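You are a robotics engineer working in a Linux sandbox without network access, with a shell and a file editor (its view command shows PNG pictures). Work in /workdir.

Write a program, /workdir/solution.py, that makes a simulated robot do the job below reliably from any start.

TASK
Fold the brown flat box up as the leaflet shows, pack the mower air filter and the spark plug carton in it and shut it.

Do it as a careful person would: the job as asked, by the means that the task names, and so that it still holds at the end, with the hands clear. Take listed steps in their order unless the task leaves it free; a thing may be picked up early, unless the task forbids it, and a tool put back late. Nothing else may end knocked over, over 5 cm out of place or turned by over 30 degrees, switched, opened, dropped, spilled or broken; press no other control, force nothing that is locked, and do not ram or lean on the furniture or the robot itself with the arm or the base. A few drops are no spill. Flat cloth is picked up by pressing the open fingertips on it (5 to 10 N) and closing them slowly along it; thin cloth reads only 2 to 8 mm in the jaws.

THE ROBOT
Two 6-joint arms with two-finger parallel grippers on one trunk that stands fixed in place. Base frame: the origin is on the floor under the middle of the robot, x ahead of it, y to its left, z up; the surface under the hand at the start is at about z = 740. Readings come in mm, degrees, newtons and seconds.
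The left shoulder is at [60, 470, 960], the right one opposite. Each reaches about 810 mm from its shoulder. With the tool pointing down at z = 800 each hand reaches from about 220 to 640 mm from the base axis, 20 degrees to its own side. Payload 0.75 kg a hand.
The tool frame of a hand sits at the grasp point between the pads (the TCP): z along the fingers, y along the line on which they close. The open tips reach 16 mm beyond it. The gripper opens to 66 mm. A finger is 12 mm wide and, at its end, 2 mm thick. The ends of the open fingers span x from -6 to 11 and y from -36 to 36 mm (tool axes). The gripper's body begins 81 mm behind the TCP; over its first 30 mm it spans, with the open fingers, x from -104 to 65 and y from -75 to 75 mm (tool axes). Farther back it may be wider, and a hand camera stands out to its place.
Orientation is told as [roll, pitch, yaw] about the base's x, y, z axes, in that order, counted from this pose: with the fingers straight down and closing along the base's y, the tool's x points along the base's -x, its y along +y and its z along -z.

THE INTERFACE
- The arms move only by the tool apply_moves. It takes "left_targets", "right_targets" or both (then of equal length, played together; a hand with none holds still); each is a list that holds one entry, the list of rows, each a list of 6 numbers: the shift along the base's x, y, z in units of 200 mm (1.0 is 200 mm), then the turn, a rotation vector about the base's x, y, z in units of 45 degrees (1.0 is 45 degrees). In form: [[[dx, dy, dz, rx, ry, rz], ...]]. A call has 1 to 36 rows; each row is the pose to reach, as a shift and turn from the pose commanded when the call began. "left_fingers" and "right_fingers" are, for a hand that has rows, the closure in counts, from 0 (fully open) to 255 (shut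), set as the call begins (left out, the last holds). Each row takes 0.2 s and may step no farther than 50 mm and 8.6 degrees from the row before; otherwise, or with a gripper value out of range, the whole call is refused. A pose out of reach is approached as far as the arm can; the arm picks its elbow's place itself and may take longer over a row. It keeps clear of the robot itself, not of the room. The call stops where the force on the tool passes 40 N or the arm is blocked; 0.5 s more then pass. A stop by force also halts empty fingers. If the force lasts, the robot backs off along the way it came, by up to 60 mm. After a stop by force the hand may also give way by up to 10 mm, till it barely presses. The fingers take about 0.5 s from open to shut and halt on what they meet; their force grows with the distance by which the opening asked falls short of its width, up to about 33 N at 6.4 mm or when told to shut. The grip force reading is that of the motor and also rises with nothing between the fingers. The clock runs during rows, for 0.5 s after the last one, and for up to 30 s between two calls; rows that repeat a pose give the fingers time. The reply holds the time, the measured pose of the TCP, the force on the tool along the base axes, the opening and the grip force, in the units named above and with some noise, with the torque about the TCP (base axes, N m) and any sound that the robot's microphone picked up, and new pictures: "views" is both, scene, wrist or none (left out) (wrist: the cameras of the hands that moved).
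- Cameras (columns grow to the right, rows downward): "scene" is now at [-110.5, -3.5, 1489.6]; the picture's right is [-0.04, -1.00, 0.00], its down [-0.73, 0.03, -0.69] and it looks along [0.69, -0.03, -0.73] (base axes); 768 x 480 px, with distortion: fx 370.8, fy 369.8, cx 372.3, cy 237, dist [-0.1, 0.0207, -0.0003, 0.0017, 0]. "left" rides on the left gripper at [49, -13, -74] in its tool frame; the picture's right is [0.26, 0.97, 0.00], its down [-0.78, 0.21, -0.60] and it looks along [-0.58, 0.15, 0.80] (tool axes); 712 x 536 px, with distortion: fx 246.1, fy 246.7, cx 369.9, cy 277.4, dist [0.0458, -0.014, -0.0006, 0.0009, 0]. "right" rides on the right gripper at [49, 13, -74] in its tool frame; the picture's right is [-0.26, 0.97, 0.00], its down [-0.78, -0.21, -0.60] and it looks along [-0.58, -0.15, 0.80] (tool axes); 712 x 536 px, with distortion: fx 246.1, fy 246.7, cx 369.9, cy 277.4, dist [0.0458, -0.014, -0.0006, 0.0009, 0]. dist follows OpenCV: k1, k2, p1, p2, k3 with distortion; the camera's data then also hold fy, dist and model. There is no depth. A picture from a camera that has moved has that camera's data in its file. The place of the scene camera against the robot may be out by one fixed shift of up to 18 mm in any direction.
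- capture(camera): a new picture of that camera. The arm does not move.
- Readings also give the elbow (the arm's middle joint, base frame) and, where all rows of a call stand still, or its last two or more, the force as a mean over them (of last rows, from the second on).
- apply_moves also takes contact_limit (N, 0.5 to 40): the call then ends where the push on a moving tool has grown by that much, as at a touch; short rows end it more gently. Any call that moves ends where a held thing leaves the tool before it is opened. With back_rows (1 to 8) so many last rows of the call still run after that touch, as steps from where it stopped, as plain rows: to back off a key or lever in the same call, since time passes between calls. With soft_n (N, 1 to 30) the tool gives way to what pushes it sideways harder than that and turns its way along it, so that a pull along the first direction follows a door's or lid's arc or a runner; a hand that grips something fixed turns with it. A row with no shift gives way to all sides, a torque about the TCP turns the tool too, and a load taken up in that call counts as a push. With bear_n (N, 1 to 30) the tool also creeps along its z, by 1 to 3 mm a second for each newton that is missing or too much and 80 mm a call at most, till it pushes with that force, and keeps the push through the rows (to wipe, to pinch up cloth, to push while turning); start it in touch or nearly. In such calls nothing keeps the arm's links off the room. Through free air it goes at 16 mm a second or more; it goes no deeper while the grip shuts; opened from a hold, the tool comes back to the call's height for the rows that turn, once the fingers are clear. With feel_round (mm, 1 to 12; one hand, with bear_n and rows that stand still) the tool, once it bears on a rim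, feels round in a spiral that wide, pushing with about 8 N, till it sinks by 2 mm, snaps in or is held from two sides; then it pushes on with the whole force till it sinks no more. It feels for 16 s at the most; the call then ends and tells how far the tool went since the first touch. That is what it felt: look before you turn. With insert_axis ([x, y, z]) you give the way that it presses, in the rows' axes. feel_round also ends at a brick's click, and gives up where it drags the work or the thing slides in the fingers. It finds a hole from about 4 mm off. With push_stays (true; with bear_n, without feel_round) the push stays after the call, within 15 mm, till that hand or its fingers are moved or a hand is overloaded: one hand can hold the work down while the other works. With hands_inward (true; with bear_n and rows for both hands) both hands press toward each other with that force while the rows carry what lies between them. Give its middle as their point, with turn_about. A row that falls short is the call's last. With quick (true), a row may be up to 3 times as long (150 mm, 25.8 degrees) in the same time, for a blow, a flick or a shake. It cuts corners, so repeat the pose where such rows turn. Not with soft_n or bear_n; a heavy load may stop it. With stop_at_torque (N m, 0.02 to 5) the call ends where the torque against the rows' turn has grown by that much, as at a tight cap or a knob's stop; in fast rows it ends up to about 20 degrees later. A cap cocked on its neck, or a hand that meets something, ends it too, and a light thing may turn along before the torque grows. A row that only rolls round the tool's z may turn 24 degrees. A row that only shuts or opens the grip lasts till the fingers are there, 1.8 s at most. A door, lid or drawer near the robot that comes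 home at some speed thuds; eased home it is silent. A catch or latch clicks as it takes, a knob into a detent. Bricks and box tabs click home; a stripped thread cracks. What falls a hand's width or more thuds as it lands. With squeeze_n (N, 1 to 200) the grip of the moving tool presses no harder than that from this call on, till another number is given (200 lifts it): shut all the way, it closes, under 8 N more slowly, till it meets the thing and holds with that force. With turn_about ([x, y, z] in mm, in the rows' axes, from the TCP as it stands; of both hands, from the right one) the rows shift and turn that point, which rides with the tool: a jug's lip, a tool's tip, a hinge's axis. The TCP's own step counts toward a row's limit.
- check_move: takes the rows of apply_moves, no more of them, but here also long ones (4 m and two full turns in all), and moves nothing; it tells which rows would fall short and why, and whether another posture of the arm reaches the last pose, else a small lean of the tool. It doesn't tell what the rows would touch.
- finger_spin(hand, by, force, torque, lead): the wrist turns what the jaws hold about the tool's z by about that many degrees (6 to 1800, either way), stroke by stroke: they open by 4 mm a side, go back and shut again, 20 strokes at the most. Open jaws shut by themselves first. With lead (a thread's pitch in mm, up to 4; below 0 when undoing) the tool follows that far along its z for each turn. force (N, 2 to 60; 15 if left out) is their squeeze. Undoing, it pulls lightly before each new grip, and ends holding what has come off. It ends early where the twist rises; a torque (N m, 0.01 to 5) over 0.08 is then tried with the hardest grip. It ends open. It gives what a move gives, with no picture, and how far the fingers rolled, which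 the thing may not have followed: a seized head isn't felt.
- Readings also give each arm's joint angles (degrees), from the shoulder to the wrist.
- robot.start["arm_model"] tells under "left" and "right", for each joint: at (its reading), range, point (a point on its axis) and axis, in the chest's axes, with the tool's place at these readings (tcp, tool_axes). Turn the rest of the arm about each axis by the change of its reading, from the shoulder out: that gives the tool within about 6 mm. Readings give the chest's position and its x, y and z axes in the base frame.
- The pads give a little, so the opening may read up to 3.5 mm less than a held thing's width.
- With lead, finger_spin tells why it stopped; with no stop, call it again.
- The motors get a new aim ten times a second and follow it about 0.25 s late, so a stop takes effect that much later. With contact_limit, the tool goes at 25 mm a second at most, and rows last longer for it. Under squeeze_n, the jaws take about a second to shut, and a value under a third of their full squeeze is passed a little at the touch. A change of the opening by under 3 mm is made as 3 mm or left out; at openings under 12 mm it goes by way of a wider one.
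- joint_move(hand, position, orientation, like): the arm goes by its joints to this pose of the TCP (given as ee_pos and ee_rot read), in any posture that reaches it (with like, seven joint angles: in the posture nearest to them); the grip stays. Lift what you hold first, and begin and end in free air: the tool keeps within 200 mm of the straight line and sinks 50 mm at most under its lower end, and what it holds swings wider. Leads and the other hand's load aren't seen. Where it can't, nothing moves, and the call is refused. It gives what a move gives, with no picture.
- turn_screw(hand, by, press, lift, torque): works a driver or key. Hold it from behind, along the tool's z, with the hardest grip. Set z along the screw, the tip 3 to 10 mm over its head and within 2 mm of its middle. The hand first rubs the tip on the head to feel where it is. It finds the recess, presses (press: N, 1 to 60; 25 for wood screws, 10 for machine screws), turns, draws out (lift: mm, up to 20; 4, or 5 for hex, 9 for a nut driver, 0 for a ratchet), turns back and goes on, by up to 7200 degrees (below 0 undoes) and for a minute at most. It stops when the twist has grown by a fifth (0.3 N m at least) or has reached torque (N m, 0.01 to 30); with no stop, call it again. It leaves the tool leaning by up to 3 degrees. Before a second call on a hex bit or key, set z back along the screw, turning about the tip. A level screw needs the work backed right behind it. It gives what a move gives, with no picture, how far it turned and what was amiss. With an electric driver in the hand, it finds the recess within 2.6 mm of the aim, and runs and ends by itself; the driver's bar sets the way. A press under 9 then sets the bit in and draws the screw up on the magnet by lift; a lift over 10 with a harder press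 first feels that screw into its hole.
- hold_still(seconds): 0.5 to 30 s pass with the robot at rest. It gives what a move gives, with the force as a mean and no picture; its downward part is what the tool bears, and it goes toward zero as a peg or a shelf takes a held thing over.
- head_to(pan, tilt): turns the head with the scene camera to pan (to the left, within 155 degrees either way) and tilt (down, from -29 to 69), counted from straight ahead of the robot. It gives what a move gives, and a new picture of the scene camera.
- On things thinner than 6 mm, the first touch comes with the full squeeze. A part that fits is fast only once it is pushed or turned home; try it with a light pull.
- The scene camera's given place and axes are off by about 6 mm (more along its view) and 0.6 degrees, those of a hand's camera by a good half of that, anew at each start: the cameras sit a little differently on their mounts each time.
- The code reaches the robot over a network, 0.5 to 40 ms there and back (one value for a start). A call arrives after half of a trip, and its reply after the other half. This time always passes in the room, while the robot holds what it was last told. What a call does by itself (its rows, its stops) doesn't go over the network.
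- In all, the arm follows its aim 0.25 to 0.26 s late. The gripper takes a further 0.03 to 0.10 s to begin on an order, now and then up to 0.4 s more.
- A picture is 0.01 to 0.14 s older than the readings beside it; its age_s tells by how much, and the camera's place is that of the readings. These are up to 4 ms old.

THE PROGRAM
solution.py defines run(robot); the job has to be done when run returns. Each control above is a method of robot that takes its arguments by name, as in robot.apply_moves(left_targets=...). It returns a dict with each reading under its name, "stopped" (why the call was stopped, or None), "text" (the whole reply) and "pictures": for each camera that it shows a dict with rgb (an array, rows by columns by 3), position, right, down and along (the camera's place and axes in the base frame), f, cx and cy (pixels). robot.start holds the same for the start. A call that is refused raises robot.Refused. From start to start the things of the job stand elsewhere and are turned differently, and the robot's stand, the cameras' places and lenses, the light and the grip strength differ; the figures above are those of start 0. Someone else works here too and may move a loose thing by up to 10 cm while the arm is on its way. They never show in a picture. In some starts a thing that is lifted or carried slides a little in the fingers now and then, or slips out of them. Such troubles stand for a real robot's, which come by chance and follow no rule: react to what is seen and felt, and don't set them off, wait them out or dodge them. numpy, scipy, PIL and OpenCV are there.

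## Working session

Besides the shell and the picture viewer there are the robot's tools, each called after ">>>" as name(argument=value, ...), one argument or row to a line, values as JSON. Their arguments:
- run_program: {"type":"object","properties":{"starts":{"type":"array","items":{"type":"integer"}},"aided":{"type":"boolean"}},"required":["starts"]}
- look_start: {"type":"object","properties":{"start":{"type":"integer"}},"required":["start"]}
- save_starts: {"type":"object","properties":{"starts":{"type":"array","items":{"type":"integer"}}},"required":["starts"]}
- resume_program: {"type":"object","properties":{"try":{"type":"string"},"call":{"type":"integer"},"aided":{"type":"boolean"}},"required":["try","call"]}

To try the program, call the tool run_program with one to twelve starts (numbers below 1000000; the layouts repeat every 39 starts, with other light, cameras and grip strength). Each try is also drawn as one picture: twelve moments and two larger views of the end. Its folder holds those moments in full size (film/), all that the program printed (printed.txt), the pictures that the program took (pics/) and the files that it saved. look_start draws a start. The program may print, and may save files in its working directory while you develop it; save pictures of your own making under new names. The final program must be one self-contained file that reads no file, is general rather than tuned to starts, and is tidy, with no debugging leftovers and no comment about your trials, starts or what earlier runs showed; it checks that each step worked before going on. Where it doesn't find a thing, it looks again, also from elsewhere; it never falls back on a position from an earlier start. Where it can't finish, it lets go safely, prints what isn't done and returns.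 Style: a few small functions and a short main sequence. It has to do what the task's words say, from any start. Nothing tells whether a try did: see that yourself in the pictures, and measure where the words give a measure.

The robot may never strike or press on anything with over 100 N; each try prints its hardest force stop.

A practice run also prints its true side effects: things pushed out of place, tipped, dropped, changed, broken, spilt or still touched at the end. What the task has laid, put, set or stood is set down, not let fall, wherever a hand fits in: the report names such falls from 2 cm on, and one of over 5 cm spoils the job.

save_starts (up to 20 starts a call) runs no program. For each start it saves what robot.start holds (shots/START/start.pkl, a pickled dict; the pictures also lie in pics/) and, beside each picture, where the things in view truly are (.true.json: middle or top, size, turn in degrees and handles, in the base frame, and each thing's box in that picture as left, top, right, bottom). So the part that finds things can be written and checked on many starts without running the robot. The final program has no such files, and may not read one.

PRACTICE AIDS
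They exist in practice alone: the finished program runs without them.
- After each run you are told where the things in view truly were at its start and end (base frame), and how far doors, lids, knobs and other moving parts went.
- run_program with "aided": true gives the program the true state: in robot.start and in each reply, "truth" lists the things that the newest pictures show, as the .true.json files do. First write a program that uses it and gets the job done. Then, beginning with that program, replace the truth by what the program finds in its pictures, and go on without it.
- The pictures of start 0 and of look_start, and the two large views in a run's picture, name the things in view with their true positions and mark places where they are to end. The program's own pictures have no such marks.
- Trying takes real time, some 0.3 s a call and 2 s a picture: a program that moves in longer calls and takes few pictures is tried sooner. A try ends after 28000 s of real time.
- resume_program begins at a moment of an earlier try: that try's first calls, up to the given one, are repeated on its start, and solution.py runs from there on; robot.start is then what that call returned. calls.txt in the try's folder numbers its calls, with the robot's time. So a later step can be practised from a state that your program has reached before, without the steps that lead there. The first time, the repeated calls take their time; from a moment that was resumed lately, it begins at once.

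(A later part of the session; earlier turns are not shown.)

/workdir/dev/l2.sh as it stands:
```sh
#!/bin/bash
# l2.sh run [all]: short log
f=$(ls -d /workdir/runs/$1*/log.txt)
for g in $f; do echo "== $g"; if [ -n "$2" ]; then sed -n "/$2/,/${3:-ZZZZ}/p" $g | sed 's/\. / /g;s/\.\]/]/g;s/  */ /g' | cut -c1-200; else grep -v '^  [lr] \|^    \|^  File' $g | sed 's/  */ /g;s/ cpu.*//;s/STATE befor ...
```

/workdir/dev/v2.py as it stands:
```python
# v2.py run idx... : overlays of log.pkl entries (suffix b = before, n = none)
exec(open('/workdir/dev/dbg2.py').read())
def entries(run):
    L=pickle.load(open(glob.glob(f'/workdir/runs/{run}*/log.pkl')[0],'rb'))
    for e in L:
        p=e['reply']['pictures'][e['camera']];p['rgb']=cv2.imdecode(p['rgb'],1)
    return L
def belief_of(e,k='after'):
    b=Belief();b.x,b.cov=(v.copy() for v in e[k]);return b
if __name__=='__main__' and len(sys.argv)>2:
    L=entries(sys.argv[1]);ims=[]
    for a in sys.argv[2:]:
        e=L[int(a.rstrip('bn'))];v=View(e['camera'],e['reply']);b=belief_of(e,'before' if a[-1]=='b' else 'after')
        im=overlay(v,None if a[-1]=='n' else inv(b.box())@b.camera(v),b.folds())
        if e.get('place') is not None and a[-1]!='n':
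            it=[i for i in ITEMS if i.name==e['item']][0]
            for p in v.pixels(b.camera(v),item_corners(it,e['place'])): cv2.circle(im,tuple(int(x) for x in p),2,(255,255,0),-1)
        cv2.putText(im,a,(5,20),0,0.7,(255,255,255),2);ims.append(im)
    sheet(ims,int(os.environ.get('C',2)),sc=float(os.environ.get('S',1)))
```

>>> run_program(
  starts=[92,94,95,98,100,101,102,103],
  aided=true,
)

```text
start 92: the program ran to its end; ended at 1792 s after 941 calls; force stops 1, the hardest at 45 N; side effects: none; picture: runs/068_start92/film.png
truly, at the start (base frame, mm): brown flat box middle [354.0, 114.0, 741.0], turned -15.0 degrees; mower air filter middle [466.0, -150.0, 750.0], turned 58.0 degrees; brown flat box inside top [354.0, 115.0, 743.0], turned -15.0 degrees; spark plug carton middle [301.0, -147.0, 751.0], turned -177.0 degrees; brown flat box left side middle [242.0, 144.0, 741.0], turned to 0.0 degrees (shut 90.0, open 0.0); brown flat box back wall middle [382.0, 216.0, 741.0], turned to -0.0 degrees (shut 90.0, open 0.0); brown flat box left back ear middle [269.0, 246.0, 741.0], turned to 0.0 degrees (shut 90.0, open 0.0); brown flat box front wall middle [326.0, 11.0, 741.0], turned to -0.0 degrees (shut 90.0, open 0.0); brown flat box left front ear middle [214.0, 40.0, 741.0], turned to -0.0 degrees (shut 90.0, open 0.0); brown flat box right side middle [466.0, 84.0, 741.0], turned to 0.0 degrees (shut 90.0, open 0.0); brown flat box wall top middle [319.0, -16.0, 741.0], turned to -0.0 degrees (shut 90.0, open 0.0); brown flat box right back ear middle [493.0, 186.0, 741.0], turned to 0.0 degrees (shut 90.0, open 0.0); brown flat box lid middle [408.0, 314.0, 741.0], turned to 0.0 degrees (shut 90.0, open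 0.0); brown flat box inner wall middle [312.0, -42.0, 741.0], turned to 0.0 degrees (shut 90.0, open 0.0); brown flat box left lid wing middle [306.0, 345.0, 741.0], turned to 0.0 degrees (shut 90.0, open 0.0); brown flat box right front ear middle [438.0, -20.0, 741.0], turned to -0.0 degrees (shut 90.0, open 0.0)
truly, at the end (base frame, mm): brown flat box middle [362.0, 34.0, 741.0], turned -2.0 degrees; mower air filter middle [383.0, 39.0, 753.0], turned -92.0 degrees; brown flat box inside top [362.0, 35.0, 743.0], turned -2.0 degrees; brown flat box back wall middle [365.0, 116.0, 766.0], turned to 87.6 degrees (shut 90.0, open 0.0); brown flat box right back ear middle [429.0, 109.0, 765.0], turned to 89.5 degrees (shut 90.0, open 0.0); brown flat box wall top middle [359.0, -45.0, 790.0], turned to 90.7 degrees (shut 90.0, open 0.0); brown flat box lid middle [362.0, 41.0, 787.0], turned to 94.7 degrees (shut 90.0, open 0.0); brown flat box front wall middle [359.0, -48.0, 766.0], turned to 89.4 degrees (shut 90.0, open 0.0); brown flat box left lid wing middle [276.0, 42.0, 768.0], turned to 93.6 degrees (shut 90.0, open 0.0); brown flat box inner wall middle [359.0, -41.0, 766.0], turned to 88.5 degrees (shut 90.0, open 0.0); brown flat box right front ear middle [420.0, -47.0, 765.0], turned to 89.6 degrees (shut 90.0, open 0.0); brown flat box lid flap middle [359.0, -36.0, 764.0], turned to 85.0 degrees (shut 90.0, open 0.0); brown flat box left side middle [270.0, 37.0, 766.0], turned to 89.6 degrees (shut 90.0, open 0.0); leaflet middle [701.0, 187.0, 873.0], turned -82.0 degrees
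truly, parts that move: brown flat box left side turns from 90 (shut) to 0 (open) degrees: 0 at the start, 0 to 142.5 on the way, 89.6 at the end; brown flat box back wall turns from 90 (shut) to 0 (open) degrees: -0 at the start, -1.4 to 90.5 on the way, 87.6 at the end; brown flat box left back ear turns from 90 (shut) to 0 (open) degrees: 0 at the start, -17.5 to 155.2 on the way, 90.1 at the end; brown flat box front wall turns from 90 (shut) to 0 (open) degrees: -0 at the start, -3.2 to 92.4 on the way, 89.4 at the end; brown flat box left front ear turns from 90 (shut) to 0 (open) degrees: -0 at the start, -17.5 to 145.5 on the way, 89.6 at the end; brown flat box right side turns from 90 (shut) to 0 (open) degrees: 0 at the start, 0 to 137.9 on the way, 91.4 at the end; brown flat box wall top turns from 90 (shut) to 0 (open) degrees: -0 at the start, -0.1 to 98.6 on the way, 90.7 at the end; brown flat box right back ear turns from 90 (shut) to 0 (open) degrees: 0 at the start, -7.2 to 152.5 on the way, 89.5 at the end
done

start 94: the program ran to its end; ended at 87 s after 44 calls; force stops 0; side effects: none; picture: runs/068_start94/film.png
truly, at the start (base frame, mm): brown flat box middle [450.0, 197.0, 741.0], turned 11.0 degrees; mower air filter middle [615.0, -124.0, 750.0], turned -84.0 degrees; brown flat box inside top [450.0, 199.0, 743.0], turned 11.0 degrees; spark plug carton middle [463.0, -118.0, 751.0], turned 29.0 degrees; brown flat box left side middle [336.0, 174.0, 741.0], turned to 0.0 degrees (shut 90.0, open 0.0); brown flat box left front ear middle [358.0, 69.0, 741.0], turned to -0.0 degrees (shut 90.0, open 0.0); brown flat box left back ear middle [316.0, 278.0, 741.0], turned to 0.0 degrees (shut 90.0, open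 0.0); brown flat box front wall middle [471.0, 93.0, 741.0], turned to -0.0 degrees (shut 90.0, open 0.0); brown flat box back wall middle [429.0, 301.0, 741.0], turned to -0.0 degrees (shut 90.0, open 0.0); brown flat box wall top middle [477.0, 65.0, 741.0], turned to -0.0 degrees (shut 90.0, open 0.0); brown flat box inner wall middle [482.0, 38.0, 741.0], turned to 0.0 degrees (shut 90.0, open 0.0); brown flat box left lid wing middle [305.0, 382.0, 741.0], turned to 0.0 degrees (shut 90.0, open 0.0); brown flat box right side middle [564.0, 220.0, 741.0], turned to 0.0 degrees (shut 90.0, open 0.0); brown flat box lid middle [409.0, 400.0, 741.0], turned to 0.0 degrees (shut 90.0, open 0.0); brown flat box right front ear middle [585.0, 114.0, 741.0], turned to -0.0 degrees (shut 90.0, open 0.0); brown flat box right back ear middle [543.0, 323.0, 741.0], turned to 0.0 degrees (shut 90.0, open 0.0)
truly, at the end (base frame, mm): brown flat box middle [452.0, 164.0, 742.0], turned 16.0 degrees; mower air filter middle [615.0, -124.0, 750.0], turned -84.0 degrees; brown flat box inside top [451.0, 166.0, 743.0], turned 16.0 degrees; spark plug carton middle [463.0, -118.0, 751.0], turned 29.0 degrees; brown flat box lid flap middle [368.0, 456.0, 742.0], turned to 0.0 degrees (shut 90.0, open 0.0); brown flat box lid middle [394.0, 364.0, 742.0], turned to 0.0 degrees (shut 90.0, open 0.0); brown flat box left lid wing middle [292.0, 337.0, 742.0], turned to 0.0 degrees (shut 90.0, open 0.0); brown flat box back wall middle [422.0, 267.0, 742.0], turned to -0.0 degrees (shut 90.0, open 0.0); brown flat box right lid wing middle [495.0, 396.0, 741.0], turned to 0.0 degrees (shut 90.0, open 0.0); brown flat box left back ear middle [311.0, 234.0, 742.0], turned to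 0.0 degrees (shut 90.0, open 0.0); brown flat box right back ear middle [534.0, 298.0, 742.0], turned to 0.0 degrees (shut 90.0, open 0.0); brown flat box left side middle [340.0, 132.0, 742.0], turned to -0.0 degrees (shut 90.0, open 0.0); brown flat box right side middle [563.0, 197.0, 742.0], turned to 0.0 degrees (shut 90.0, open 0.0)
truly, parts that move: brown flat box left side turns from 90 (shut) to 0 (open) degrees: 0 at the start, 0 to 0 on the way, -0 at the end; brown flat box left front ear turns from 90 (shut) to 0 (open) degrees: -0 at the start, -0 to -0 on the way, 0 at the end; brown flat box left back ear turns from 90 (shut) to 0 (open) degrees: 0 at the start, 0 to 0 on the way, 0 at the end; brown flat box front wall turns from 90 (shut) to 0 (open) degrees: -0 at the start, -0 to -0 on the way, 0 at the end; brown flat box back wall turns from 90 (shut) to 0 (open) degrees: -0 at the start, -0 to -0 on the way, -0 at the end; brown flat box wall top turns from 90 (shut) to 0 (open) degrees: -0 at the start, -0 to -0 on the way, 0 at the end; brown flat box inner wall turns from 90 (shut) to 0 (open) degrees: 0 at the start, 0 to 0 on the way, 0 at the end; brown flat box left lid wing turns from 90 (shut) to 0 (open) degrees: 0 at the start, 0 to 0 on the way, 0 at the end
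FAILED Trouble('the right arm cannot reach [350. 234. 863.]')

start 95: the program ran to its end; ended at 1582 s after 802 calls; force stops 0; side effects: none; picture: runs/068_start95/film.png
truly, at the start (base frame, mm): brown flat box middle [436.0, 63.0, 741.0], turned -1.0 degrees; mower air filter middle [310.0, -307.0, 750.0], turned 108.0 degrees; brown flat box inside top [436.0, 65.0, 743.0], turned -1.0 degrees; spark plug carton middle [468.0, -246.0, 751.0], turned 68.0 degrees; brown flat box inner wall middle [434.0, -98.0, 741.0], turned to 0.0 degrees (shut 90.0, open 0.0); brown flat box left side middle [320.0, 64.0, 741.0], turned to 0.0 degrees (shut 90.0, open 0.0); brown flat box wall top middle [435.0, -71.0, 741.0], turned to -0.0 degrees (shut 90.0, open 0.0); brown flat box left back ear middle [321.0, 170.0, 741.0], turned to 0.0 degrees (shut 90.0, open 0.0); brown flat box left front ear middle [319.0, -43.0, 741.0], turned to -0.0 degrees (shut 90.0, open 0.0); brown flat box front wall middle [435.0, -43.0, 741.0], turned to -0.0 degrees (shut 90.0, open 0.0); brown flat box back wall middle [437.0, 170.0, 741.0], turned to -0.0 degrees (shut 90.0, open 0.0); brown flat box right front ear middle [551.0, -45.0, 741.0], turned to -0.0 degrees (shut 90.0, open 0.0); brown flat box left lid wing middle [332.0, 275.0, 741.0], turned to 0.0 degrees (shut 90.0, open 0.0); brown flat box lid middle [438.0, 271.0, 741.0], turned to 0.0 degrees (shut 90.0, open 0.0); brown flat box right side middle [552.0, 62.0, 741.0], turned to 0.0 degrees (shut 90.0, open 0.0); brown flat box right back ear middle [553.0, 168.0, 741.0], turned to 0.0 degrees (shut 90.0, open 0.0)
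truly, at the end (base frame, mm): brown flat box middle [366.0, 28.0, 741.0], turned -2.0 degrees; brown flat box inside top [366.0, 30.0, 743.0], turned -2.0 degrees; spark plug carton middle [327.0, 37.0, 754.0], turned 88.0 degrees; brown flat box back wall middle [369.0, 111.0, 766.0], turned to 87.6 degrees (shut 90.0, open 0.0); brown flat box right back ear middle [433.0, 104.0, 766.0], turned to 89.5 degrees (shut 90.0, open 0.0); brown flat box wall top middle [364.0, -50.0, 790.0], turned to 92.7 degrees (shut 90.0, open 0.0); brown flat box front wall middle [364.0, -54.0, 766.0], turned to 89.4 degrees (shut 90.0, open 0.0); brown flat box lid middle [367.0, 35.0, 787.0], turned to 94.8 degrees (shut 90.0, open 0.0); brown flat box inner wall middle [364.0, -47.0, 766.0], turned to 86.5 degrees (shut 90.0, open 0.0); brown flat box right front ear middle [426.0, -52.0, 766.0], turned to 89.6 degrees (shut 90.0, open 0.0); brown flat box lid flap middle [364.0, -42.0, 764.0], turned to 84.9 degrees (shut 90.0, open 0.0); brown flat box left lid wing middle [280.0, 36.0, 768.0], turned to 92.6 degrees (shut 90.0, open 0.0); brown flat box left side middle [275.0, 31.0, 766.0], turned to 89.6 degrees (shut 90.0, open 0.0)
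truly, parts that move: brown flat box inner wall turns from 90 (shut) to 0 (open) degrees: 0 at the start, 0 to 106 on the way, 86.5 at the end; brown flat box left side turns from 90 (shut) to 0 (open) degrees: 0 at the start, 0 to 144.9 on the way, 89.6 at the end; brown flat box wall top turns from 90 (shut) to 0 (open) degrees: -0 at the start, -0.1 to 98.5 on the way, 92.7 at the end; brown flat box left back ear turns from 90 (shut) to 0 (open) degrees: 0 at the start, -24 to 154.1 on the way, 90.1 at the end; brown flat box left front ear turns from 90 (shut) to 0 (open) degrees: -0 at the start, -24 to 147.1 on the way, 89.6 at the end; brown flat box front wall turns from 90 (shut) to 0 (open) degrees: -0 at the start, -0.9 to 92.1 on the way, 89.4 at the end; brown flat box back wall turns from 90 (shut) to 0 (open) degrees: -0 at the start, -0.9 to 90.5 on the way, 87.6 at the end; brown flat box right front ear turns from 90 (shut) to 0 (open) degrees: -0 at the start, -9.7 to 145.5 on the way, 89.6 at the end
done

start 98: the program ran to its end; ended at 1494 s after 759 calls; force stops 0; side effects: none; picture: runs/068_start98/film.png
truly, at the start (base frame, mm): brown flat box middle [346.0, 65.0, 741.0], turned 17.0 degrees; mower air filter middle [467.0, -205.0, 750.0], turned -112.0 degrees; brown flat box inside top [345.0, 66.0, 743.0], turned 17.0 degrees; spark plug carton middle [294.0, -250.0, 751.0], turned -153.0 degrees; brown flat box back wall middle [315.0, 166.0, 741.0], turned to -0.0 degrees (shut 90.0, open 0.0); brown flat box right side middle [457.0, 99.0, 741.0], turned to 0.0 degrees (shut 90.0, open 0.0); brown flat box left side middle [235.0, 30.0, 741.0], turned to 0.0 degrees (shut 90.0, open 0.0);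 brown flat box right back ear middle [426.0, 200.0, 741.0], turned to 0.0 degrees (shut 90.0, open 0.0); brown flat box left back ear middle [204.0, 131.0, 741.0], turned to 0.0 degrees (shut 90.0, open 0.0); brown flat box front wall middle [377.0, -37.0, 741.0], turned to -0.0 degrees (shut 90.0, open 0.0); brown flat box lid middle [285.0, 263.0, 741.0], turned to 0.0 degrees (shut 90.0, open 0.0); brown flat box wall top middle [385.0, -64.0, 741.0], turned to -0.0 degrees (shut 90.0, open 0.0); brown flat box right front ear middle [488.0, -4.0, 741.0], turned to -0.0 degrees (shut 90.0, open 0.0); brown flat box left front ear middle [267.0, -72.0, 741.0], turned to -0.0 degrees (shut 90.0, open 0.0); brown flat box right lid wing middle [385.0, 297.0, 741.0], turned to 0.0 degrees (shut 90.0, open 0.0); brown flat box left lid wing middle [183.0, 234.0, 741.0], turned to 0.0 degrees (shut 90.0, open 0.0)
truly, at the end (base frame, mm): brown flat box middle [363.0, 36.0, 741.0], turned -2.0 degrees; mower air filter middle [386.0, 44.0, 753.0], turned -92.0 degrees; brown flat box inside top [364.0, 38.0, 743.0], turned -2.0 degrees; brown flat box back wall middle [367.0, 119.0, 766.0], turned to 87.6 degrees (shut 90.0, open 0.0); brown flat box right back ear middle [430.0, 112.0, 766.0], turned to 89.5 degrees (shut 90.0, open 0.0); brown flat box wall top middle [361.0, -42.0, 791.0], turned to 89.0 degrees (shut 90.0, open 0.0); brown flat box lid middle [364.0, 43.0, 787.0], turned to 94.6 degrees (shut 90.0, open 0.0); brown flat box front wall middle [360.0, -45.0, 766.0], turned to 89.4 degrees (shut 90.0, open 0.0); brown flat box left lid wing middle [277.0, 44.0, 769.0], turned to 92.3 degrees (shut 90.0, open 0.0); brown flat box inner wall middle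 [361.0, -38.0, 767.0], turned to 90.2 degrees (shut 90.0, open 0.0); brown flat box right front ear middle [423.0, -44.0, 766.0], turned to 89.6 degrees (shut 90.0, open 0.0); brown flat box lid flap middle [361.0, -34.0, 764.0], turned to 85.1 degrees (shut 90.0, open 0.0); brown flat box left side middle [272.0, 40.0, 766.0], turned to 89.6 degrees (shut 90.0, open 0.0)
truly, parts that move: brown flat box back wall turns from 90 (shut) to 0 (open) degrees: -0 at the start, -0.8 to 90.5 on the way, 87.6 at the end; brown flat box right side turns from 90 (shut) to 0 (open) degrees: 0 at the start, 0 to 138.7 on the way, 90.6 at the end; brown flat box left side turns from 90 (shut) to 0 (open) degrees: 0 at the start, 0 to 141.8 on the way, 89.6 at the end; brown flat box right back ear turns from 90 (shut) to 0 (open) degrees: 0 at the start, -8.7 to 151.6 on the way, 89.5 at the end; brown flat box left back ear turns from 90 (shut) to 0 (open) degrees: 0 at the start, -15.7 to 155.2 on the way, 90.1 at the end; brown flat box front wall turns from 90 (shut) to 0 (open) degrees: -0 at the start, -3.5 to 92.7 on the way, 89.4 at the end; brown flat box lid turns from 90 (shut) to 0 (open) degrees: 0 at the start, -0.2 to 94.6 on the way, 94.6 at the end; brown flat box wall top turns from 90 (shut) to 0 (open) degrees: -0 at the start, -0.1 to 98.4 on the way, 89 at the end
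done

start 100: the program ran to its end; ended at 1624 s after 834 calls; force stops 0; side effects: none; picture: runs/068_start100/film.png
truly, at the start (base frame, mm): brown flat box middle [399.0, 81.0, 741.0], turned 12.0 degrees; mower air filter middle [425.0, -202.0, 750.0], turned -102.0 degrees; brown flat box inside top [399.0, 83.0, 743.0], turned 12.0 degrees; spark plug carton middle [338.0, -307.0, 751.0], turned -118.0 degrees; brown flat box left side middle [285.0, 56.0, 741.0], turned to 0.0 degrees (shut 90.0, open 0.0); brown flat box inner wall middle [433.0, -77.0, 741.0], turned to 0.0 degrees (shut 90.0, open 0.0); brown flat box front wall middle [422.0, -23.0, 741.0], turned to -0.0 degrees (shut 90.0, open 0.0); brown flat box left front ear middle [308.0, -49.0, 741.0], turned to -0.0 degrees (shut 90.0, open 0.0); brown flat box left back ear middle [263.0, 160.0, 741.0], turned to 0.0 degrees (shut 90.0, open 0.0); brown flat box back wall middle [376.0, 185.0, 741.0], turned to -0.0 degrees (shut 90.0, open 0.0); brown flat box wall top middle [427.0, -50.0, 741.0], turned to -0.0 degrees (shut 90.0, open 0.0); brown flat box right side middle [512.0, 106.0, 741.0], turned to 0.0 degrees (shut 90.0, open 0.0); brown flat box right front ear middle [535.0, 1.0, 741.0], turned to -0.0 degrees (shut 90.0, open 0.0); brown flat box right back ear middle [490.0, 209.0, 741.0], turned to 0.0 degrees (shut 90.0, open 0.0); brown flat box lid middle [355.0, 284.0, 741.0], turned to 0.0 degrees (shut 90.0, open 0.0); brown flat box left lid wing middle [251.0, 264.0, 741.0], turned to 0.0 degrees (shut 90.0, open 0.0)
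truly, at the end (base frame, mm): brown flat box middle [374.0, 43.0, 741.0], turned -1.0 degrees; mower air filter middle [393.0, 49.0, 753.0], turned -91.0 degrees; brown flat box inside top [374.0, 45.0, 743.0], turned -1.0 degrees; brown flat box back wall middle [375.0, 126.0, 766.0], turned to 87.6 degrees (shut 90.0, open 0.0); brown flat box right back ear middle [439.0, 120.0, 766.0], turned to 89.5 degrees (shut 90.0, open 0.0); brown flat box lid middle [374.0, 50.0, 787.0], turned to 94.9 degrees (shut 90.0, open 0.0); brown flat box wall top middle [372.0, -36.0, 791.0], turned to 90.4 degrees (shut 90.0, open 0.0); brown flat box left lid wing middle [288.0, 49.0, 768.0], turned to 93.0 degrees (shut 90.0, open 0.0); brown flat box front wall middle [372.0, -39.0, 766.0], turned to 89.4 degrees (shut 90.0, open 0.0); brown flat box left side middle [282.0, 44.0, 766.0], turned to 89.7 degrees (shut 90.0, open 0.0); brown flat box inner wall middle [372.0, -32.0, 766.0], turned to 88.8 degrees (shut 90.0, open 0.0); brown flat box right front ear middle [435.0, -37.0, 766.0], turned to 89.6 degrees (shut 90.0, open 0.0); brown flat box lid flap middle [373.0, -27.0, 764.0], turned to 84.8 degrees (shut 90.0, open 0.0)
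truly, parts that move: brown flat box left side turns from 90 (shut) to 0 (open) degrees: 0 at the start, 0 to 142.6 on the way, 89.7 at the end; brown flat box inner wall turns from 90 (shut) to 0 (open) degrees: 0 at the start, 0 to 108.9 on the way, 88.8 at the end; brown flat box front wall turns from 90 (shut) to 0 (open) degrees: -0 at the start, -1.9 to 92.6 on the way, 89.4 at the end; brown flat box left front ear turns from 90 (shut) to 0 (open) degrees: -0 at the start, -17.7 to 147.1 on the way, 89.6 at the end; brown flat box left back ear turns from 90 (shut) to 0 (open) degrees: 0 at the start, -17.6 to 154.3 on the way, 90 at the end; brown flat box back wall turns from 90 (shut) to 0 (open) degrees: -0 at the start, -0.9 to 90.5 on the way, 87.6 at the end; brown flat box wall top turns from 90 (shut) to 0 (open) degrees: -0 at the start, -0.1 to 97.4 on the way, 90.4 at the end; brown flat box right side turns from 90 (shut) to 0 (open) degrees: 0 at the start, 0 to 138.7 on the way, 89.9 at the end
done

start 101: the program ran to its end; ended at 2051 s after 1063 calls; force stops 6, the hardest at 45 N; side effects: none; picture: runs/068_start101/film.png
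truly, at the start (base frame, mm): brown flat box middle [391.0, 222.0, 741.0], turned 2.0 degrees; mower air filter middle [448.0, -196.0, 750.0], turned 41.0 degrees; brown flat box inside top [391.0, 223.0, 743.0], turned 2.0 degrees; spark plug carton middle [306.0, -149.0, 751.0], turned -179.0 degrees; brown flat box right side middle [507.0, 226.0, 741.0], turned to 0.0 degrees (shut 90.0, open 0.0); brown flat box back wall middle [387.0, 328.0, 741.0], turned to -0.0 degrees (shut 90.0, open 0.0); brown flat box right back ear middle [503.0, 331.0, 741.0], turned to 0.0 degrees (shut 90.0, open 0.0); brown flat box front wall middle [394.0, 115.0, 741.0], turned to -0.0 degrees (shut 90.0, open 0.0); brown flat box right front ear middle [510.0, 118.0, 741.0], turned to -0.0 degrees (shut 90.0, open 0.0); brown flat box left side middle [275.0, 218.0, 741.0], turned to 0.0 degrees (shut 90.0, open 0.0); brown flat box wall top middle [395.0, 88.0, 741.0], turned to -0.0 degrees (shut 90.0, open 0.0); brown flat box left back ear middle [271.0, 323.0, 741.0], turned to 0.0 degrees (shut 90.0, open 0.0); brown flat box inner wall middle [396.0, 60.0, 741.0], turned to 0.0 degrees (shut 90.0, open 0.0); brown flat box lid middle [383.0, 429.0, 741.0], turned to 0.0 degrees (shut 90.0, open 0.0); brown flat box left front ear middle [279.0, 110.0, 741.0], turned to -0.0 degrees (shut 90.0, open 0.0); brown flat box right lid wing middle [489.0, 436.0, 741.0], turned to 0.0 degrees (shut 90.0, open 0.0)
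truly, at the end (base frame, mm): brown flat box middle [370.0, 40.0, 741.0], turned -1.0 degrees; mower air filter middle [391.0, 46.0, 753.0], turned -91.0 degrees; brown flat box inside top [371.0, 42.0, 743.0], turned -1.0 degrees; brown flat box back wall middle [373.0, 123.0, 766.0], turned to 87.6 degrees (shut 90.0, open 0.0); brown flat box right back ear middle [436.0, 117.0, 765.0], turned to 89.5 degrees (shut 90.0, open 0.0); brown flat box wall top middle [368.0, -38.0, 790.0], turned to 92.6 degrees (shut 90.0, open 0.0); brown flat box lid middle [371.0, 47.0, 787.0], turned to 94.9 degrees (shut 90.0, open 0.0); brown flat box front wall middle [368.0, -42.0, 766.0], turned to 89.4 degrees (shut 90.0, open 0.0); brown flat box left lid wing middle [285.0, 47.0, 768.0], turned to 94.2 degrees (shut 90.0, open 0.0); brown flat box inner wall middle [369.0, -35.0, 766.0], turned to 86.6 degrees (shut 90.0, open 0.0); brown flat box left side middle [279.0, 42.0, 766.0], turned to 89.9 degrees (shut 90.0, open 0.0); brown flat box right front ear middle [430.0, -40.0, 765.0], turned to 89.6 degrees (shut 90.0, open 0.0); brown flat box lid flap middle [369.0, -30.0, 764.0], turned to 84.8 degrees (shut 90.0, open 0.0)
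truly, parts that move: brown flat box right side turns from 90 (shut) to 0 (open) degrees: 0 at the start, 0 to 137.8 on the way, 91.2 at the end; brown flat box back wall turns from 90 (shut) to 0 (open) degrees: -0 at the start, -0.8 to 90.5 on the way, 87.6 at the end; brown flat box right back ear turns from 90 (shut) to 0 (open) degrees: 0 at the start, -6.7 to 150.1 on the way, 89.5 at the end; brown flat box front wall turns from 90 (shut) to 0 (open) degrees: -0 at the start, -1.8 to 92.7 on the way, 89.4 at the end; brown flat box right front ear turns from 90 (shut) to 0 (open) degrees: -0 at the start, -6.8 to 145.3 on the way, 89.6 at the end; brown flat box left side turns from 90 (shut) to 0 (open) degrees: 0 at the start, 0 to 142.7 on the way, 89.9 at the end; brown flat box wall top turns from 90 (shut) to 0 (open) degrees: -0 at the start, -0.1 to 97.7 on the way, 92.6 at the end; brown flat box left back ear turns from 90 (shut) to 0 (open) degrees: 0 at the start, -18.2 to 153.7 on the way, 90.1 at the end
done

start 102: the program ran to its end; ended at 1833 s after 925 calls; force stops 3, the hardest at 53 N; side effects: none; picture: runs/068_start102/film.png
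truly, at the start (base frame, mm): brown flat box middle [422.0, 206.0, 741.0], turned 17.0 degrees; mower air filter middle [500.0, -153.0, 750.0], turned 95.0 degrees; brown flat box inside top [422.0, 208.0, 743.0], turned 17.0 degrees; spark plug carton middle [314.0, -35.0, 751.0], turned -157.0 degrees; brown flat box back wall middle [391.0, 308.0, 741.0], turned to -0.0 degrees (shut 90.0, open 0.0); brown flat box left back ear middle [280.0, 273.0, 741.0], turned to 0.0 degrees (shut 90.0, open 0.0); brown flat box lid middle [361.0, 404.0, 741.0], turned to 0.0 degrees (shut 90.0, open 0.0); brown flat box right back ear middle [502.0, 342.0, 741.0], turned to 0.0 degrees (shut 90.0, open 0.0); brown flat box left front ear middle [344.0, 69.0, 741.0], turned to -0.0 degrees (shut 90.0, open 0.0); brown flat box left side middle [311.0, 172.0, 741.0], turned to 0.0 degrees (shut 90.0, open 0.0); brown flat box right side middle [533.0, 241.0, 741.0], turned to 0.0 degrees (shut 90.0, open 0.0); brown flat box left lid wing middle [259.0, 376.0, 741.0], turned to 0.0 degrees (shut 90.0, open 0.0); brown flat box right lid wing middle [461.0, 439.0, 741.0], turned to 0.0 degrees (shut 90.0, open 0.0); brown flat box inner wall middle [470.0, 52.0, 741.0], turned to 0.0 degrees (shut 90.0, open 0.0); brown flat box wall top middle [462.0, 78.0, 741.0], turned to -0.0 degrees (shut 90.0, open 0.0); brown flat box front wall middle [454.0, 105.0, 741.0], turned to -0.0 degrees (shut 90.0, open 0.0)
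truly, at the end (base frame, mm): brown flat box middle [365.0, 37.0, 741.0], turned -1.0 degrees; mower air filter middle [387.0, 39.0, 753.0], turned 89.0 degrees; brown flat box inside top [365.0, 39.0, 743.0], turned -1.0 degrees; brown flat box back wall middle [367.0, 120.0, 766.0], turned to 87.6 degrees (shut 90.0, open 0.0); brown flat box right back ear middle [431.0, 114.0, 766.0], turned to 89.5 degrees (shut 90.0, open 0.0); brown flat box lid middle [365.0, 44.0, 788.0], turned to 94.6 degrees (shut 90.0, open 0.0); brown flat box wall top middle [363.0, -42.0, 790.0], turned to 90.8 degrees (shut 90.0, open 0.0); brown flat box front wall middle [363.0, -45.0, 766.0], turned to 89.4 degrees (shut 90.0, open 0.0); brown flat box left lid wing middle [279.0, 44.0, 769.0], turned to 94.2 degrees (shut 90.0, open 0.0); brown flat box inner wall middle [363.0, -38.0, 766.0], turned to 88.4 degrees (shut 90.0, open 0.0); brown flat box left side middle [273.0, 39.0, 766.0], turned to 89.6 degrees (shut 90.0, open 0.0); brown flat box right front ear middle [425.0, -43.0, 766.0], turned to 89.6 degrees (shut 90.0, open 0.0); brown flat box right side middle [456.0, 35.0, 766.0], turned to 90.5 degrees (shut 90.0, open 0.0)
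truly, parts that move: brown flat box back wall turns from 90 (shut) to 0 (open) degrees: -0 at the start, -1.5 to 90.5 on the way, 87.6 at the end; brown flat box left back ear turns from 90 (shut) to 0 (open) degrees: 0 at the start, -12.8 to 154.8 on the way, 90.1 at the end; brown flat box lid turns from 90 (shut) to 0 (open) degrees: 0 at the start, -0.5 to 94.6 on the way, 94.6 at the end; brown flat box right back ear turns from 90 (shut) to 0 (open) degrees: 0 at the start, -1.9 to 152.3 on the way, 89.5 at the end; brown flat box left front ear turns from 90 (shut) to 0 (open) degrees: -0 at the start, -12.9 to 146.9 on the way, 89.6 at the end; brown flat box left side turns from 90 (shut) to 0 (open) degrees: 0 at the start, 0 to 140.7 on the way, 89.6 at the end; brown flat box right side turns from 90 (shut) to 0 (open) degrees: 0 at the start, 0 to 134.8 on the way, 90.5 at the end; brown flat box left lid wing turns from 90 (shut) to 0 (open) degrees: 0 at the start, 0 to 159.2 on the way, 94.2 at the end
done

start 103: the program ran to its end; ended at 1523 s after 759 calls; force stops 0; side effects: none; picture: runs/068_start103/film.png
truly, at the start (base frame, mm): brown flat box middle [381.0, 101.0, 741.0], turned 18.0 degrees; mower air filter middle [513.0, -180.0, 750.0], turned 126.0 degrees; brown flat box inside top [380.0, 103.0, 743.0], turned 18.0 degrees; spark plug carton middle [344.0, -223.0, 751.0], turned 106.0 degrees; brown flat box left side middle [271.0, 64.0, 741.0], turned to 0.0 degrees (shut 90.0, open 0.0); brown flat box left back ear middle [238.0, 165.0, 741.0], turned to 0.0 degrees (shut 90.0, open 0.0); brown flat box inner wall middle [432.0, -53.0, 741.0], turned to -0.0 degrees (shut 90.0, open 0.0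); brown flat box left front ear middle [304.0, -38.0, 741.0], turned to -0.0 degrees (shut 90.0, open 0.0); brown flat box back wall middle [348.0, 202.0, 741.0], turned to -0.0 degrees (shut 90.0, open 0.0); brown flat box wall top middle [423.0, -27.0, 741.0], turned to -0.0 degrees (shut 90.0, open 0.0); brown flat box front wall middle [414.0, 0.0, 741.0], turned to -0.0 degrees (shut 90.0, open 0.0); brown flat box left lid wing middle [214.0, 267.0, 741.0], turned to 0.0 degrees (shut 90.0, open 0.0); brown flat box lid middle [316.0, 298.0, 741.0], turned to -0.0 degrees (shut 90.0, open 0.0); brown flat box right side middle [491.0, 137.0, 741.0], turned to 0.0 degrees (shut 90.0, open 0.0); brown flat box right back ear middle [458.0, 238.0, 741.0], turned to 0.0 degrees (shut 90.0, open 0.0); brown flat box right front ear middle [525.0, 35.0, 741.0], turned to -0.0 degrees (shut 90.0, open 0.0)
truly, at the end (base frame, mm): brown flat box middle [374.0, 40.0, 741.0], turned -1.0 degrees; mower air filter middle [396.0, 46.0, 753.0], turned 88.0 degrees; brown flat box inside top [374.0, 42.0, 743.0], turned -1.0 degrees; spark plug carton middle [335.0, 46.0, 754.0], turned 88.0 degrees; brown flat box back wall middle [376.0, 123.0, 766.0], turned to 87.6 degrees (shut 90.0, open 0.0); brown flat box right back ear middle [439.0, 117.0, 766.0], turned to 89.5 degrees (shut 90.0, open 0.0); brown flat box lid middle [374.0, 47.0, 787.0], turned to 94.8 degrees (shut 90.0, open 0.0); brown flat box wall top middle [372.0, -38.0, 791.0], turned to 89.5 degrees (shut 90.0, open 0.0); brown flat box left lid wing middle [288.0, 47.0, 768.0], turned to 93.8 degrees (shut 90.0, open 0.0); brown flat box front wall middle [372.0, -42.0, 766.0], turned to 89.4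 degrees (shut 90.0, open 0.0); brown flat box left side middle [282.0, 42.0, 766.0], turned to 89.6 degrees (shut 90.0, open 0.0); brown flat box inner wall middle [372.0, -35.0, 766.0], turned to 89.7 degrees (shut 90.0, open 0.0); brown flat box right front ear middle [434.0, -40.0, 766.0], turned to 89.6 degrees (shut 90.0, open 0.0); brown flat box lid flap middle [372.0, -30.0, 764.0], turned to 84.9 degrees (shut 90.0, open 0.0)
truly, parts that move: brown flat box left side turns from 90 (shut) to 0 (open) degrees: 0 at the start, 0 to 144.1 on the way, 89.6 at the end; brown flat box left back ear turns from 90 (shut) to 0 (open) degrees: 0 at the start, -22 to 155.4 on the way, 89.6 at the end; brown flat box inner wall turns from 90 (shut) to 0 (open) degrees: -0 at the start, -0 to 109.6 on the way, 89.7 at the end; brown flat box left front ear turns from 90 (shut) to 0 (open) degrees: -0 at the start, -22 to 146.3 on the way, 89.6 at the end; brown flat box back wall turns from 90 (shut) to 0 (open) degrees: -0 at the start, -1.1 to 90.5 on the way, 87.6 at the end; brown flat box wall top turns from 90 (shut) to 0 (open) degrees: -0 at the start, -0.1 to 98 on the way, 89.5 at the end; brown flat box front wall turns from 90 (shut) to 0 (open) degrees: -0 at the start, -3.3 to 92.1 on the way, 89.4 at the end; brown flat box left lid wing turns from 90 (shut) to 0 (open) degrees: 0 at the start, 0 to 158.9 on the way, 93.8 at the end
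done
```

```bash
cd /workdir; dev/l3.sh 068 | sed 's/\[survey 0 t0\] CAL left True CAL right True//' | cut -c1-420
```

```text
068_start100 
 
[clear_space 29 t63] carry@31 
[fold_sides 50 t95] side+@70: 0 2 9 27 72 77 83 side-@200: 7 25 72 80 84 
[fold_ears 285 t499] fold_ear@301 fold_ear@316 fold_ear@334 fold_ear@344 
[roll_front 356 t710] raise_front@365 push_over@395 seat_inner_wall@412 <click, click> 
[crease_lid 425 t853] wing+@437: 14 !!wing+=6 11 (slip) 20 (slip) 28 !!wing+=39 72 90 wing-@556: 8 14 27 !!wing-=34 75 94 flap@640: 9 (slip) 21 (slip) 41 49 62 
[raise_lid 723 t1388] lift_lid@732 
[pack 755 t1467] carry@757 carry@776 
[shut_lid 795 t1537] tip_lid@798 tuck_flap@811 DONE 
[end 833 t1621]
068_start101 
 
[clear_space 29 t62] carry@31 carry@51 
[fold_sides 69 t127] side+@79: -0 1 1 -0 0 -0 -1 (F44) -0 0 0 -0 0 (F44) -0 -0 (F43) (F45) 4 (F45) 5 27 70 74 84 side-@399: 5 8 (F40) 7 29 71 79 84 
[fold_ears 518 t916] fold_ear@536 fold_ear@551 fold_ear@573 fold_ear@583 
[roll_front 595 t1136] raise_front@606 push_over@631 (slip) seat_inner_wall@650 <click, click> 
[crease_lid 663 t1281] wing+@674: 8 14 31 65 89 89 93 wing-@815: 8 26 66 95 flap@883: 14 !!flap=8 30 54 62 
[raise_lid 947 t1808] lift_lid@957 
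[pack 983 t1893] carry@985 carry@1004 
[shut_lid 1023 t1962] tip_lid@1026 tuck_flap@1041 DONE 
[end 1062 t2048]
068_start102 
 
[clear_space 29 t63] carry@31 carry@50 (F53) 
[fold_sides 74 t137] side+@96: (F40) 3 (F40) 5 15 43 67 76 80 side-@230: 10 28 73 81 83 
[fold_ears 317 t560] fold_ear@334 fold_ear@349 fold_ear@367 fold_ear@377 
[roll_front 389 t775] raise_front@399 push_over@426 (slip) (slip) (slip) seat_inner_wall@464 push_over@495 seat_inner_wall@513 <click, click> 
[crease_lid 527 t1080] wing+@538: 14 !!wing+=7 20 !!wing+=28 68 92 wing-@623: 17 !!wing-=9 24 !!wing-=15 24 46 73 95 flap@729: -1 !!flap=10 1 !!flap=16 37 !!flap=21 (slip) 48 !!flap=38 60 
[raise_lid 805 t1586] lift_lid@817 
[pack 840 t1670] carry@842 carry@866 
[shut_lid 885 t1744] tip_lid@888 tuck_flap@901 DONE 
[end 924 t1830]
068_start103 
 
[clear_space 29 t64] carry@32 
[fold_sides 48 t93] side+@68: 3 12 41 !!side+=32 72 79 84 side-@182: 9 30 71 80 86 
[fold_ears 268 t479] fold_ear@286 fold_ear@301 fold_ear@320 fold_ear@330 
[roll_front 342 t696] raise_front@351 push_over@377 (slip) (slip) seat_inner_wall@396 <click, click> 
[crease_lid 418 t856] wing+@428: 6 14 28 73 90 wing-@526: 11 28 63 107 !!wing-=95 flap@593: 7 35 61 !!wing-=95 
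[raise_lid 641 t1278] lift_lid@650 
[pack 674 t1359] carry@676 !!wing-=95 carry@700 
[shut_lid 718 t1432] tip_lid@721 tuck_flap@735 !!wing-=94 DONE 
[end 758 t1520]
068_start92 
 
[clear_space 29 t63] carry@31 noitem[3] carry@40 carry@60 
[fold_sides 76 t140] turn_box@86 side+@116: -0 0 1 0 1 1 -0 0 (F45) 5 8 26 45 72 83 side-@355: 9 30 72 80 84 
[fold_ears 440 t760] fold_ear@455 (reach ['left hand out of reach, approached as far as the arm can:) fold_ear@469 fold_ear@488 fold_ear@500 
[roll_front 512 t973] raise_front@521 push_over@549 seat_inner_wall@567 <click, click> 
[crease_lid 580 t1115] wing+@590: 14 30 (slip) 53 92 wing-@675: 11 15 30 73 94 flap@760: 6 34 55 59 
[raise_lid 825 t1551] lift_lid@836 
[pack 861 t1635] carry@863 carry@882 
[shut_lid 900 t1703] tip_lid@903 tuck_flap@918 DONE 
[end 940 t1789]
068_start94 
 
[clear_space 29 t62] carry@32 carry@43 <run_path>.Trouble: the right arm cannot reach [350. 234. 863.] 
[end 43 t87]
068_start95 
 
[clear_space 29 t63] carry@31 
[fold_sides 50 t94] side+@70: 1 3 11 40 !!side+=32 70 78 (slip) 83 side-@201: 9 25 !!side-=31 69 79 85 
[fold_ears 288 t504] fold_ear@302 fold_ear@317 fold_ear@335 fold_ear@345 
[roll_front 357 t714] raise_front@367 push_over@395 seat_inner_wall@413 <click, click> 
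[crease_lid 426 t856] wing+@436: 4 14 28 69 92 wing-@534: 10 27 52 86 93 flap@622: 13 34 57 61 
[raise_lid 688 t1344] lift_lid@698 
[pack 724 t1427] carry@726 carry@745 
[shut_lid 764 t1495] tip_lid@767 tuck_flap@780 DONE 
[end 801 t1579]
068_start98 
 
[clear_space 29 t63] carry@31 carry@54 
[fold_sides 69 t126] side+@82: 7 26 (slip) 68 79 83 side-@189: 9 30 69 79 83 
[fold_ears 277 t483] fold_ear@291 fold_ear@306 fold_ear@324 fold_ear@334 
[roll_front 346 t695] raise_front@355 push_over@381 (slip) seat_inner_wall@402 <click, click> 
[crease_lid 423 t854] wing+@432: 5 28 (slip) 56 91 wing-@515: 11 28 (slip) 49 70 94 flap@603: 6 34 60 
[raise_lid 652 t1261] lift_lid@662 
[pack 684 t1341] carry@686 carry@704 
[shut_lid 722 t1408] tip_lid@725 !!flap=60 tuck_flap@737 DONE 
[end 758 t1491]
```

```bash
cd /workdir && dev/l2.sh 068_start94 'STATE before survey' | cut -c1-200 | head -60
```

```text
== /workdir/runs/068_start94/log.txt
STATE before survey call 0 clock 0.0 real 0
 l [337 367 242] [337 433 242] e [ 1 0 -2] P 0 F [ 5 -2 2] w 66.0 t 3 B[450, 197, 741]11 F[615, -124, 750]-84 C[463, -118, 751]29
 r [ 336 -433 240] [ 336 -367 240] e [-0 0 -4] P 0 F [6 0 1] w 66.0 t 7 
 l [-64 66 113] [-41 128 110] e [-1 1 -2] P 0 F [1 0 3] w 66.0 t 11 
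 l [-85 113 98] [-33 116 139] e [ 1 -1 1] P 0 F [ 3 -3 -3] w 66.0 t 16 
 l [-15 92 132] [-52 138 103] e [-1 -2 -0] P 0 F [-3 1 2] w 66.0 t 23 
 l [-77 92 114] [-35 142 114] e [-1 1 1] P 0 F [ 4 -4 -1] w 66.0 t 27 
 l [-64 62 110] [ -8 93 126] e [ 2 -1 3] P 0 F [-4 5 -1] w 66.0 t 30 
 l [-82 189 241] [-68 254 242] e [-2 -0 -2] P 0 F [ 5 -4 0] w 66.0 t 34 
CAL left True [-0.7 -0.2 0.2 1.3 -0.7 0.7] [-4.1 1.6 0.7 -0.1 -0.2 -0 ] [452.8 197.8 11.6] B[450, 197, 741]11
 r [ -70 -182 122] [-100 -123 126] e [ 1 2 11] P 0 F [-3 -4 0] w 66.0 t 38 
 r [ -84 -137 134] [-132 -133 89] e [-1 -3 -7] P 0 F [ 6 7 -3] w 66.0 t 43 
 r [ -74 -159 107] [ -43 -109 136] e [ 1 -1 4] P 0 F [-8 -4 0] w 66.0 t 50 
 r [ -60 -141 110] [-108 -95 110] e [-0 -1 -4] P 0 F [ 7 6 -1] w 66.0 t 54 
 r [ -68 -203 125] [-127 -178 109] e [0 0 2] P 0 F [-6 -8 -0] w 66.0 t 58 
 r [-236 -593 247] [-223 -529 247] e [4 0 3] P 0 F [6 1 1] w 66.0 t 62 
CAL right True [ 0.9 0 0.2 -2.2 -1.7 -2 ] [ 0.4 -3.7 5.7 -0 -0 -0 ] [452.5 196.7 11.6] B[450, 197, 741]11
STATE before clear_space call 29 clock 62.4 real 55
ITEM [0] scene air filter (array([ 616.3, -122.7]), 98) | TRUE ([615.0, -124.0, 750.0], -84.0)
ITEM [1] scene spark plug carton (array([343.1, 198.4]), -81) | TRUE ([463.0, -118.0, 751.0], 29.0)
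ITEM [2] scene air filter (array([ 616.3, -122.7]), 98) | TRUE ([615.0, -124.0, 750.0], -84.0)
STATE before carry spark plug carton call 32 clock 62.4 real 57
 r [-108 20 51] e [-1 -3 -1] P 0 F [-5 -8 2] w 0.0 t 70 
 r [-106 25 29] e [1 1 1] P 0 F [-5 -7 3] w 0.0 t 71 
 r [-105 25 26] e [2 2 3] P 0 F [0 2 2] w 0.0 t 72 
 r [-109 20 11] e [ -2 -3 -11] P 7 F [1 0 2] w 0.0 t 73 
 r [-122 -113 5] e [ -5 -6 -17] P 7 F [ 6 8 -4] w 0.0 t 77 B[452, 164, 742]16
 r [-114 -107 109] e [ 2 -1 -3] P 0 F [ 1 2 -4] w 0.0 t 80 
 r [ -98 -119 111] [-127 -94 111] e [1 1 2] P 0 F [ 6 7 -1] w 38.0 t 81 
 r [ -99 -118 115] [-128 -94 115] e [0 1 5] P 0 F [ 2 2 -4] w 38.0 t 82 
 r [-234 -577 261] [-226 -540 261] e [ 3 3 17] P 0 F [6 1 0] w 38.0 t 87 
ITEM [3] scene spark plug carton (array([354 , 243.3]), 96) | TRUE ([463.0, -118.0, 751.0], 29.0)
ITEM [4] scene air filter (array([ 616.4, -122.9]), 98) | TRUE ([615.0, -124.0, 750.0], -84.0)
STATE before carry spark plug carton call 43 clock 87.0 real 80
Traceback (most recent call last):
 File "solution.py", line 1685, in run
 try: main(rig);note('DONE');print('done')
 ~~~~^^^^^
 File "solution.py", line 1690, in main
 steps(rig,survey)
 ~~~~~^^^^^^^^^^^^
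 File "solution.py", line 1681, in steps
 for step in STEPS[STEPS.index(first):None if last is None else STEPS.index(last)+1]: step(rig)
 ~~~~^^^^^
 File "solution.py", line 1663, in g
 save_state(rig,name+' '+' '.join(str(getattr(x,'name',x)) for x in a if isinstance(x,(str,int,float,Item))));return f(rig,*a,**k)
 ~^^^^^^^^^^^^
 File "solution.py", line 1057, in clear_space
 bring(rig, item, free_place, aside)
 ~~~~~^^^^^^^^^^^^^^^^^^^^^^^^^^^^^^
 File "solution.py", line 1044, in bring
 carry(rig, item, place, choose_target())
 ~~~~~^^^^^^^^^^^^^^^^^^^^^^^^^^^^^^^^^^^
 File "solution.py", line 1663, in g
 save_state(rig,name+' '+' '.join(str(getattr(x,'name',x)) for x in a if isinstance(x,(str,int,float,Item))));return f(rig,*a,**k)
 ~^^^^^^^^^^^^
 File "solution.py", line 1021, in carry
 arm, put = rig.right, pick(rig, item, place, target)
 ~~~~^^^^^^^^^^^^^^^^^^^^^^^^^^
```

```bash
cd /workdir && cat dev/t4.py; python3 - <<'E'
import pickle,cv2,numpy as np
L=pickle.load(open('/workdir/runs/068_start94/log.pkl','rb'))
p=L[1]['reply']['pictures']['scene'];im=cv2.imdecode(p['rgb'],1)
cv2.imwrite('/workdir/tmp/v.png',cv2.resize(im[100:420,150:650,::-1],None,fx=2,fy=2,interpolation=cv2.INTER_CUBIC))
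E
```

```text
# t4.py runs... : replays item fits offline
exec(open('/workdir/dev/v2.py').read().split("if __name__")[0])
errs=[]
for r in sys.argv[1:]:
  for d in sorted(glob.glob(f'/workdir/runs/{r}*/log.pkl')):
    name=d.split('/')[3];L=pickle.load(open(d,'rb'));n=0
    for i,e in enumerate(L):
        if 'item' not in e: continue
        n+=1
        if n>int(os.environ.get('N',22)): break
        p=e['reply']['pictures'][e['camera']];p['rgb']=cv2.imdecode(p['rgb'],1)
        v=View(e['camera'],e['reply']);b=belief_of(e);it=[k for k in ITEMS if k.name==e['item']][0]
        t=[t for t in e['reply'].get('truth') or [] if t['name'].endswith(it.name)]
        if not t: continue
        T=on_table(*t[0]['centre'][:2],t[0]['yaw'])
        def err(P):
            if P is None: return None
            D=inv(T)@P;return np.r_[D[:2,3],(np.degrees(np.arctan2(D[1,0],D[0,0]))+90)%180-90]
        new,old=err(fit_item(v,b.camera(v),it)),err(e['place'])
        if new is not None and old is not None: errs.append([np.abs(old),np.abs(new)])
        if new is None or old is None or np.abs(new-old).max()>3 or np.abs(new).max()>10: print(name,i,e['camera'],it.name,old,new)
print(len(errs),np.mean(errs,0))
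```

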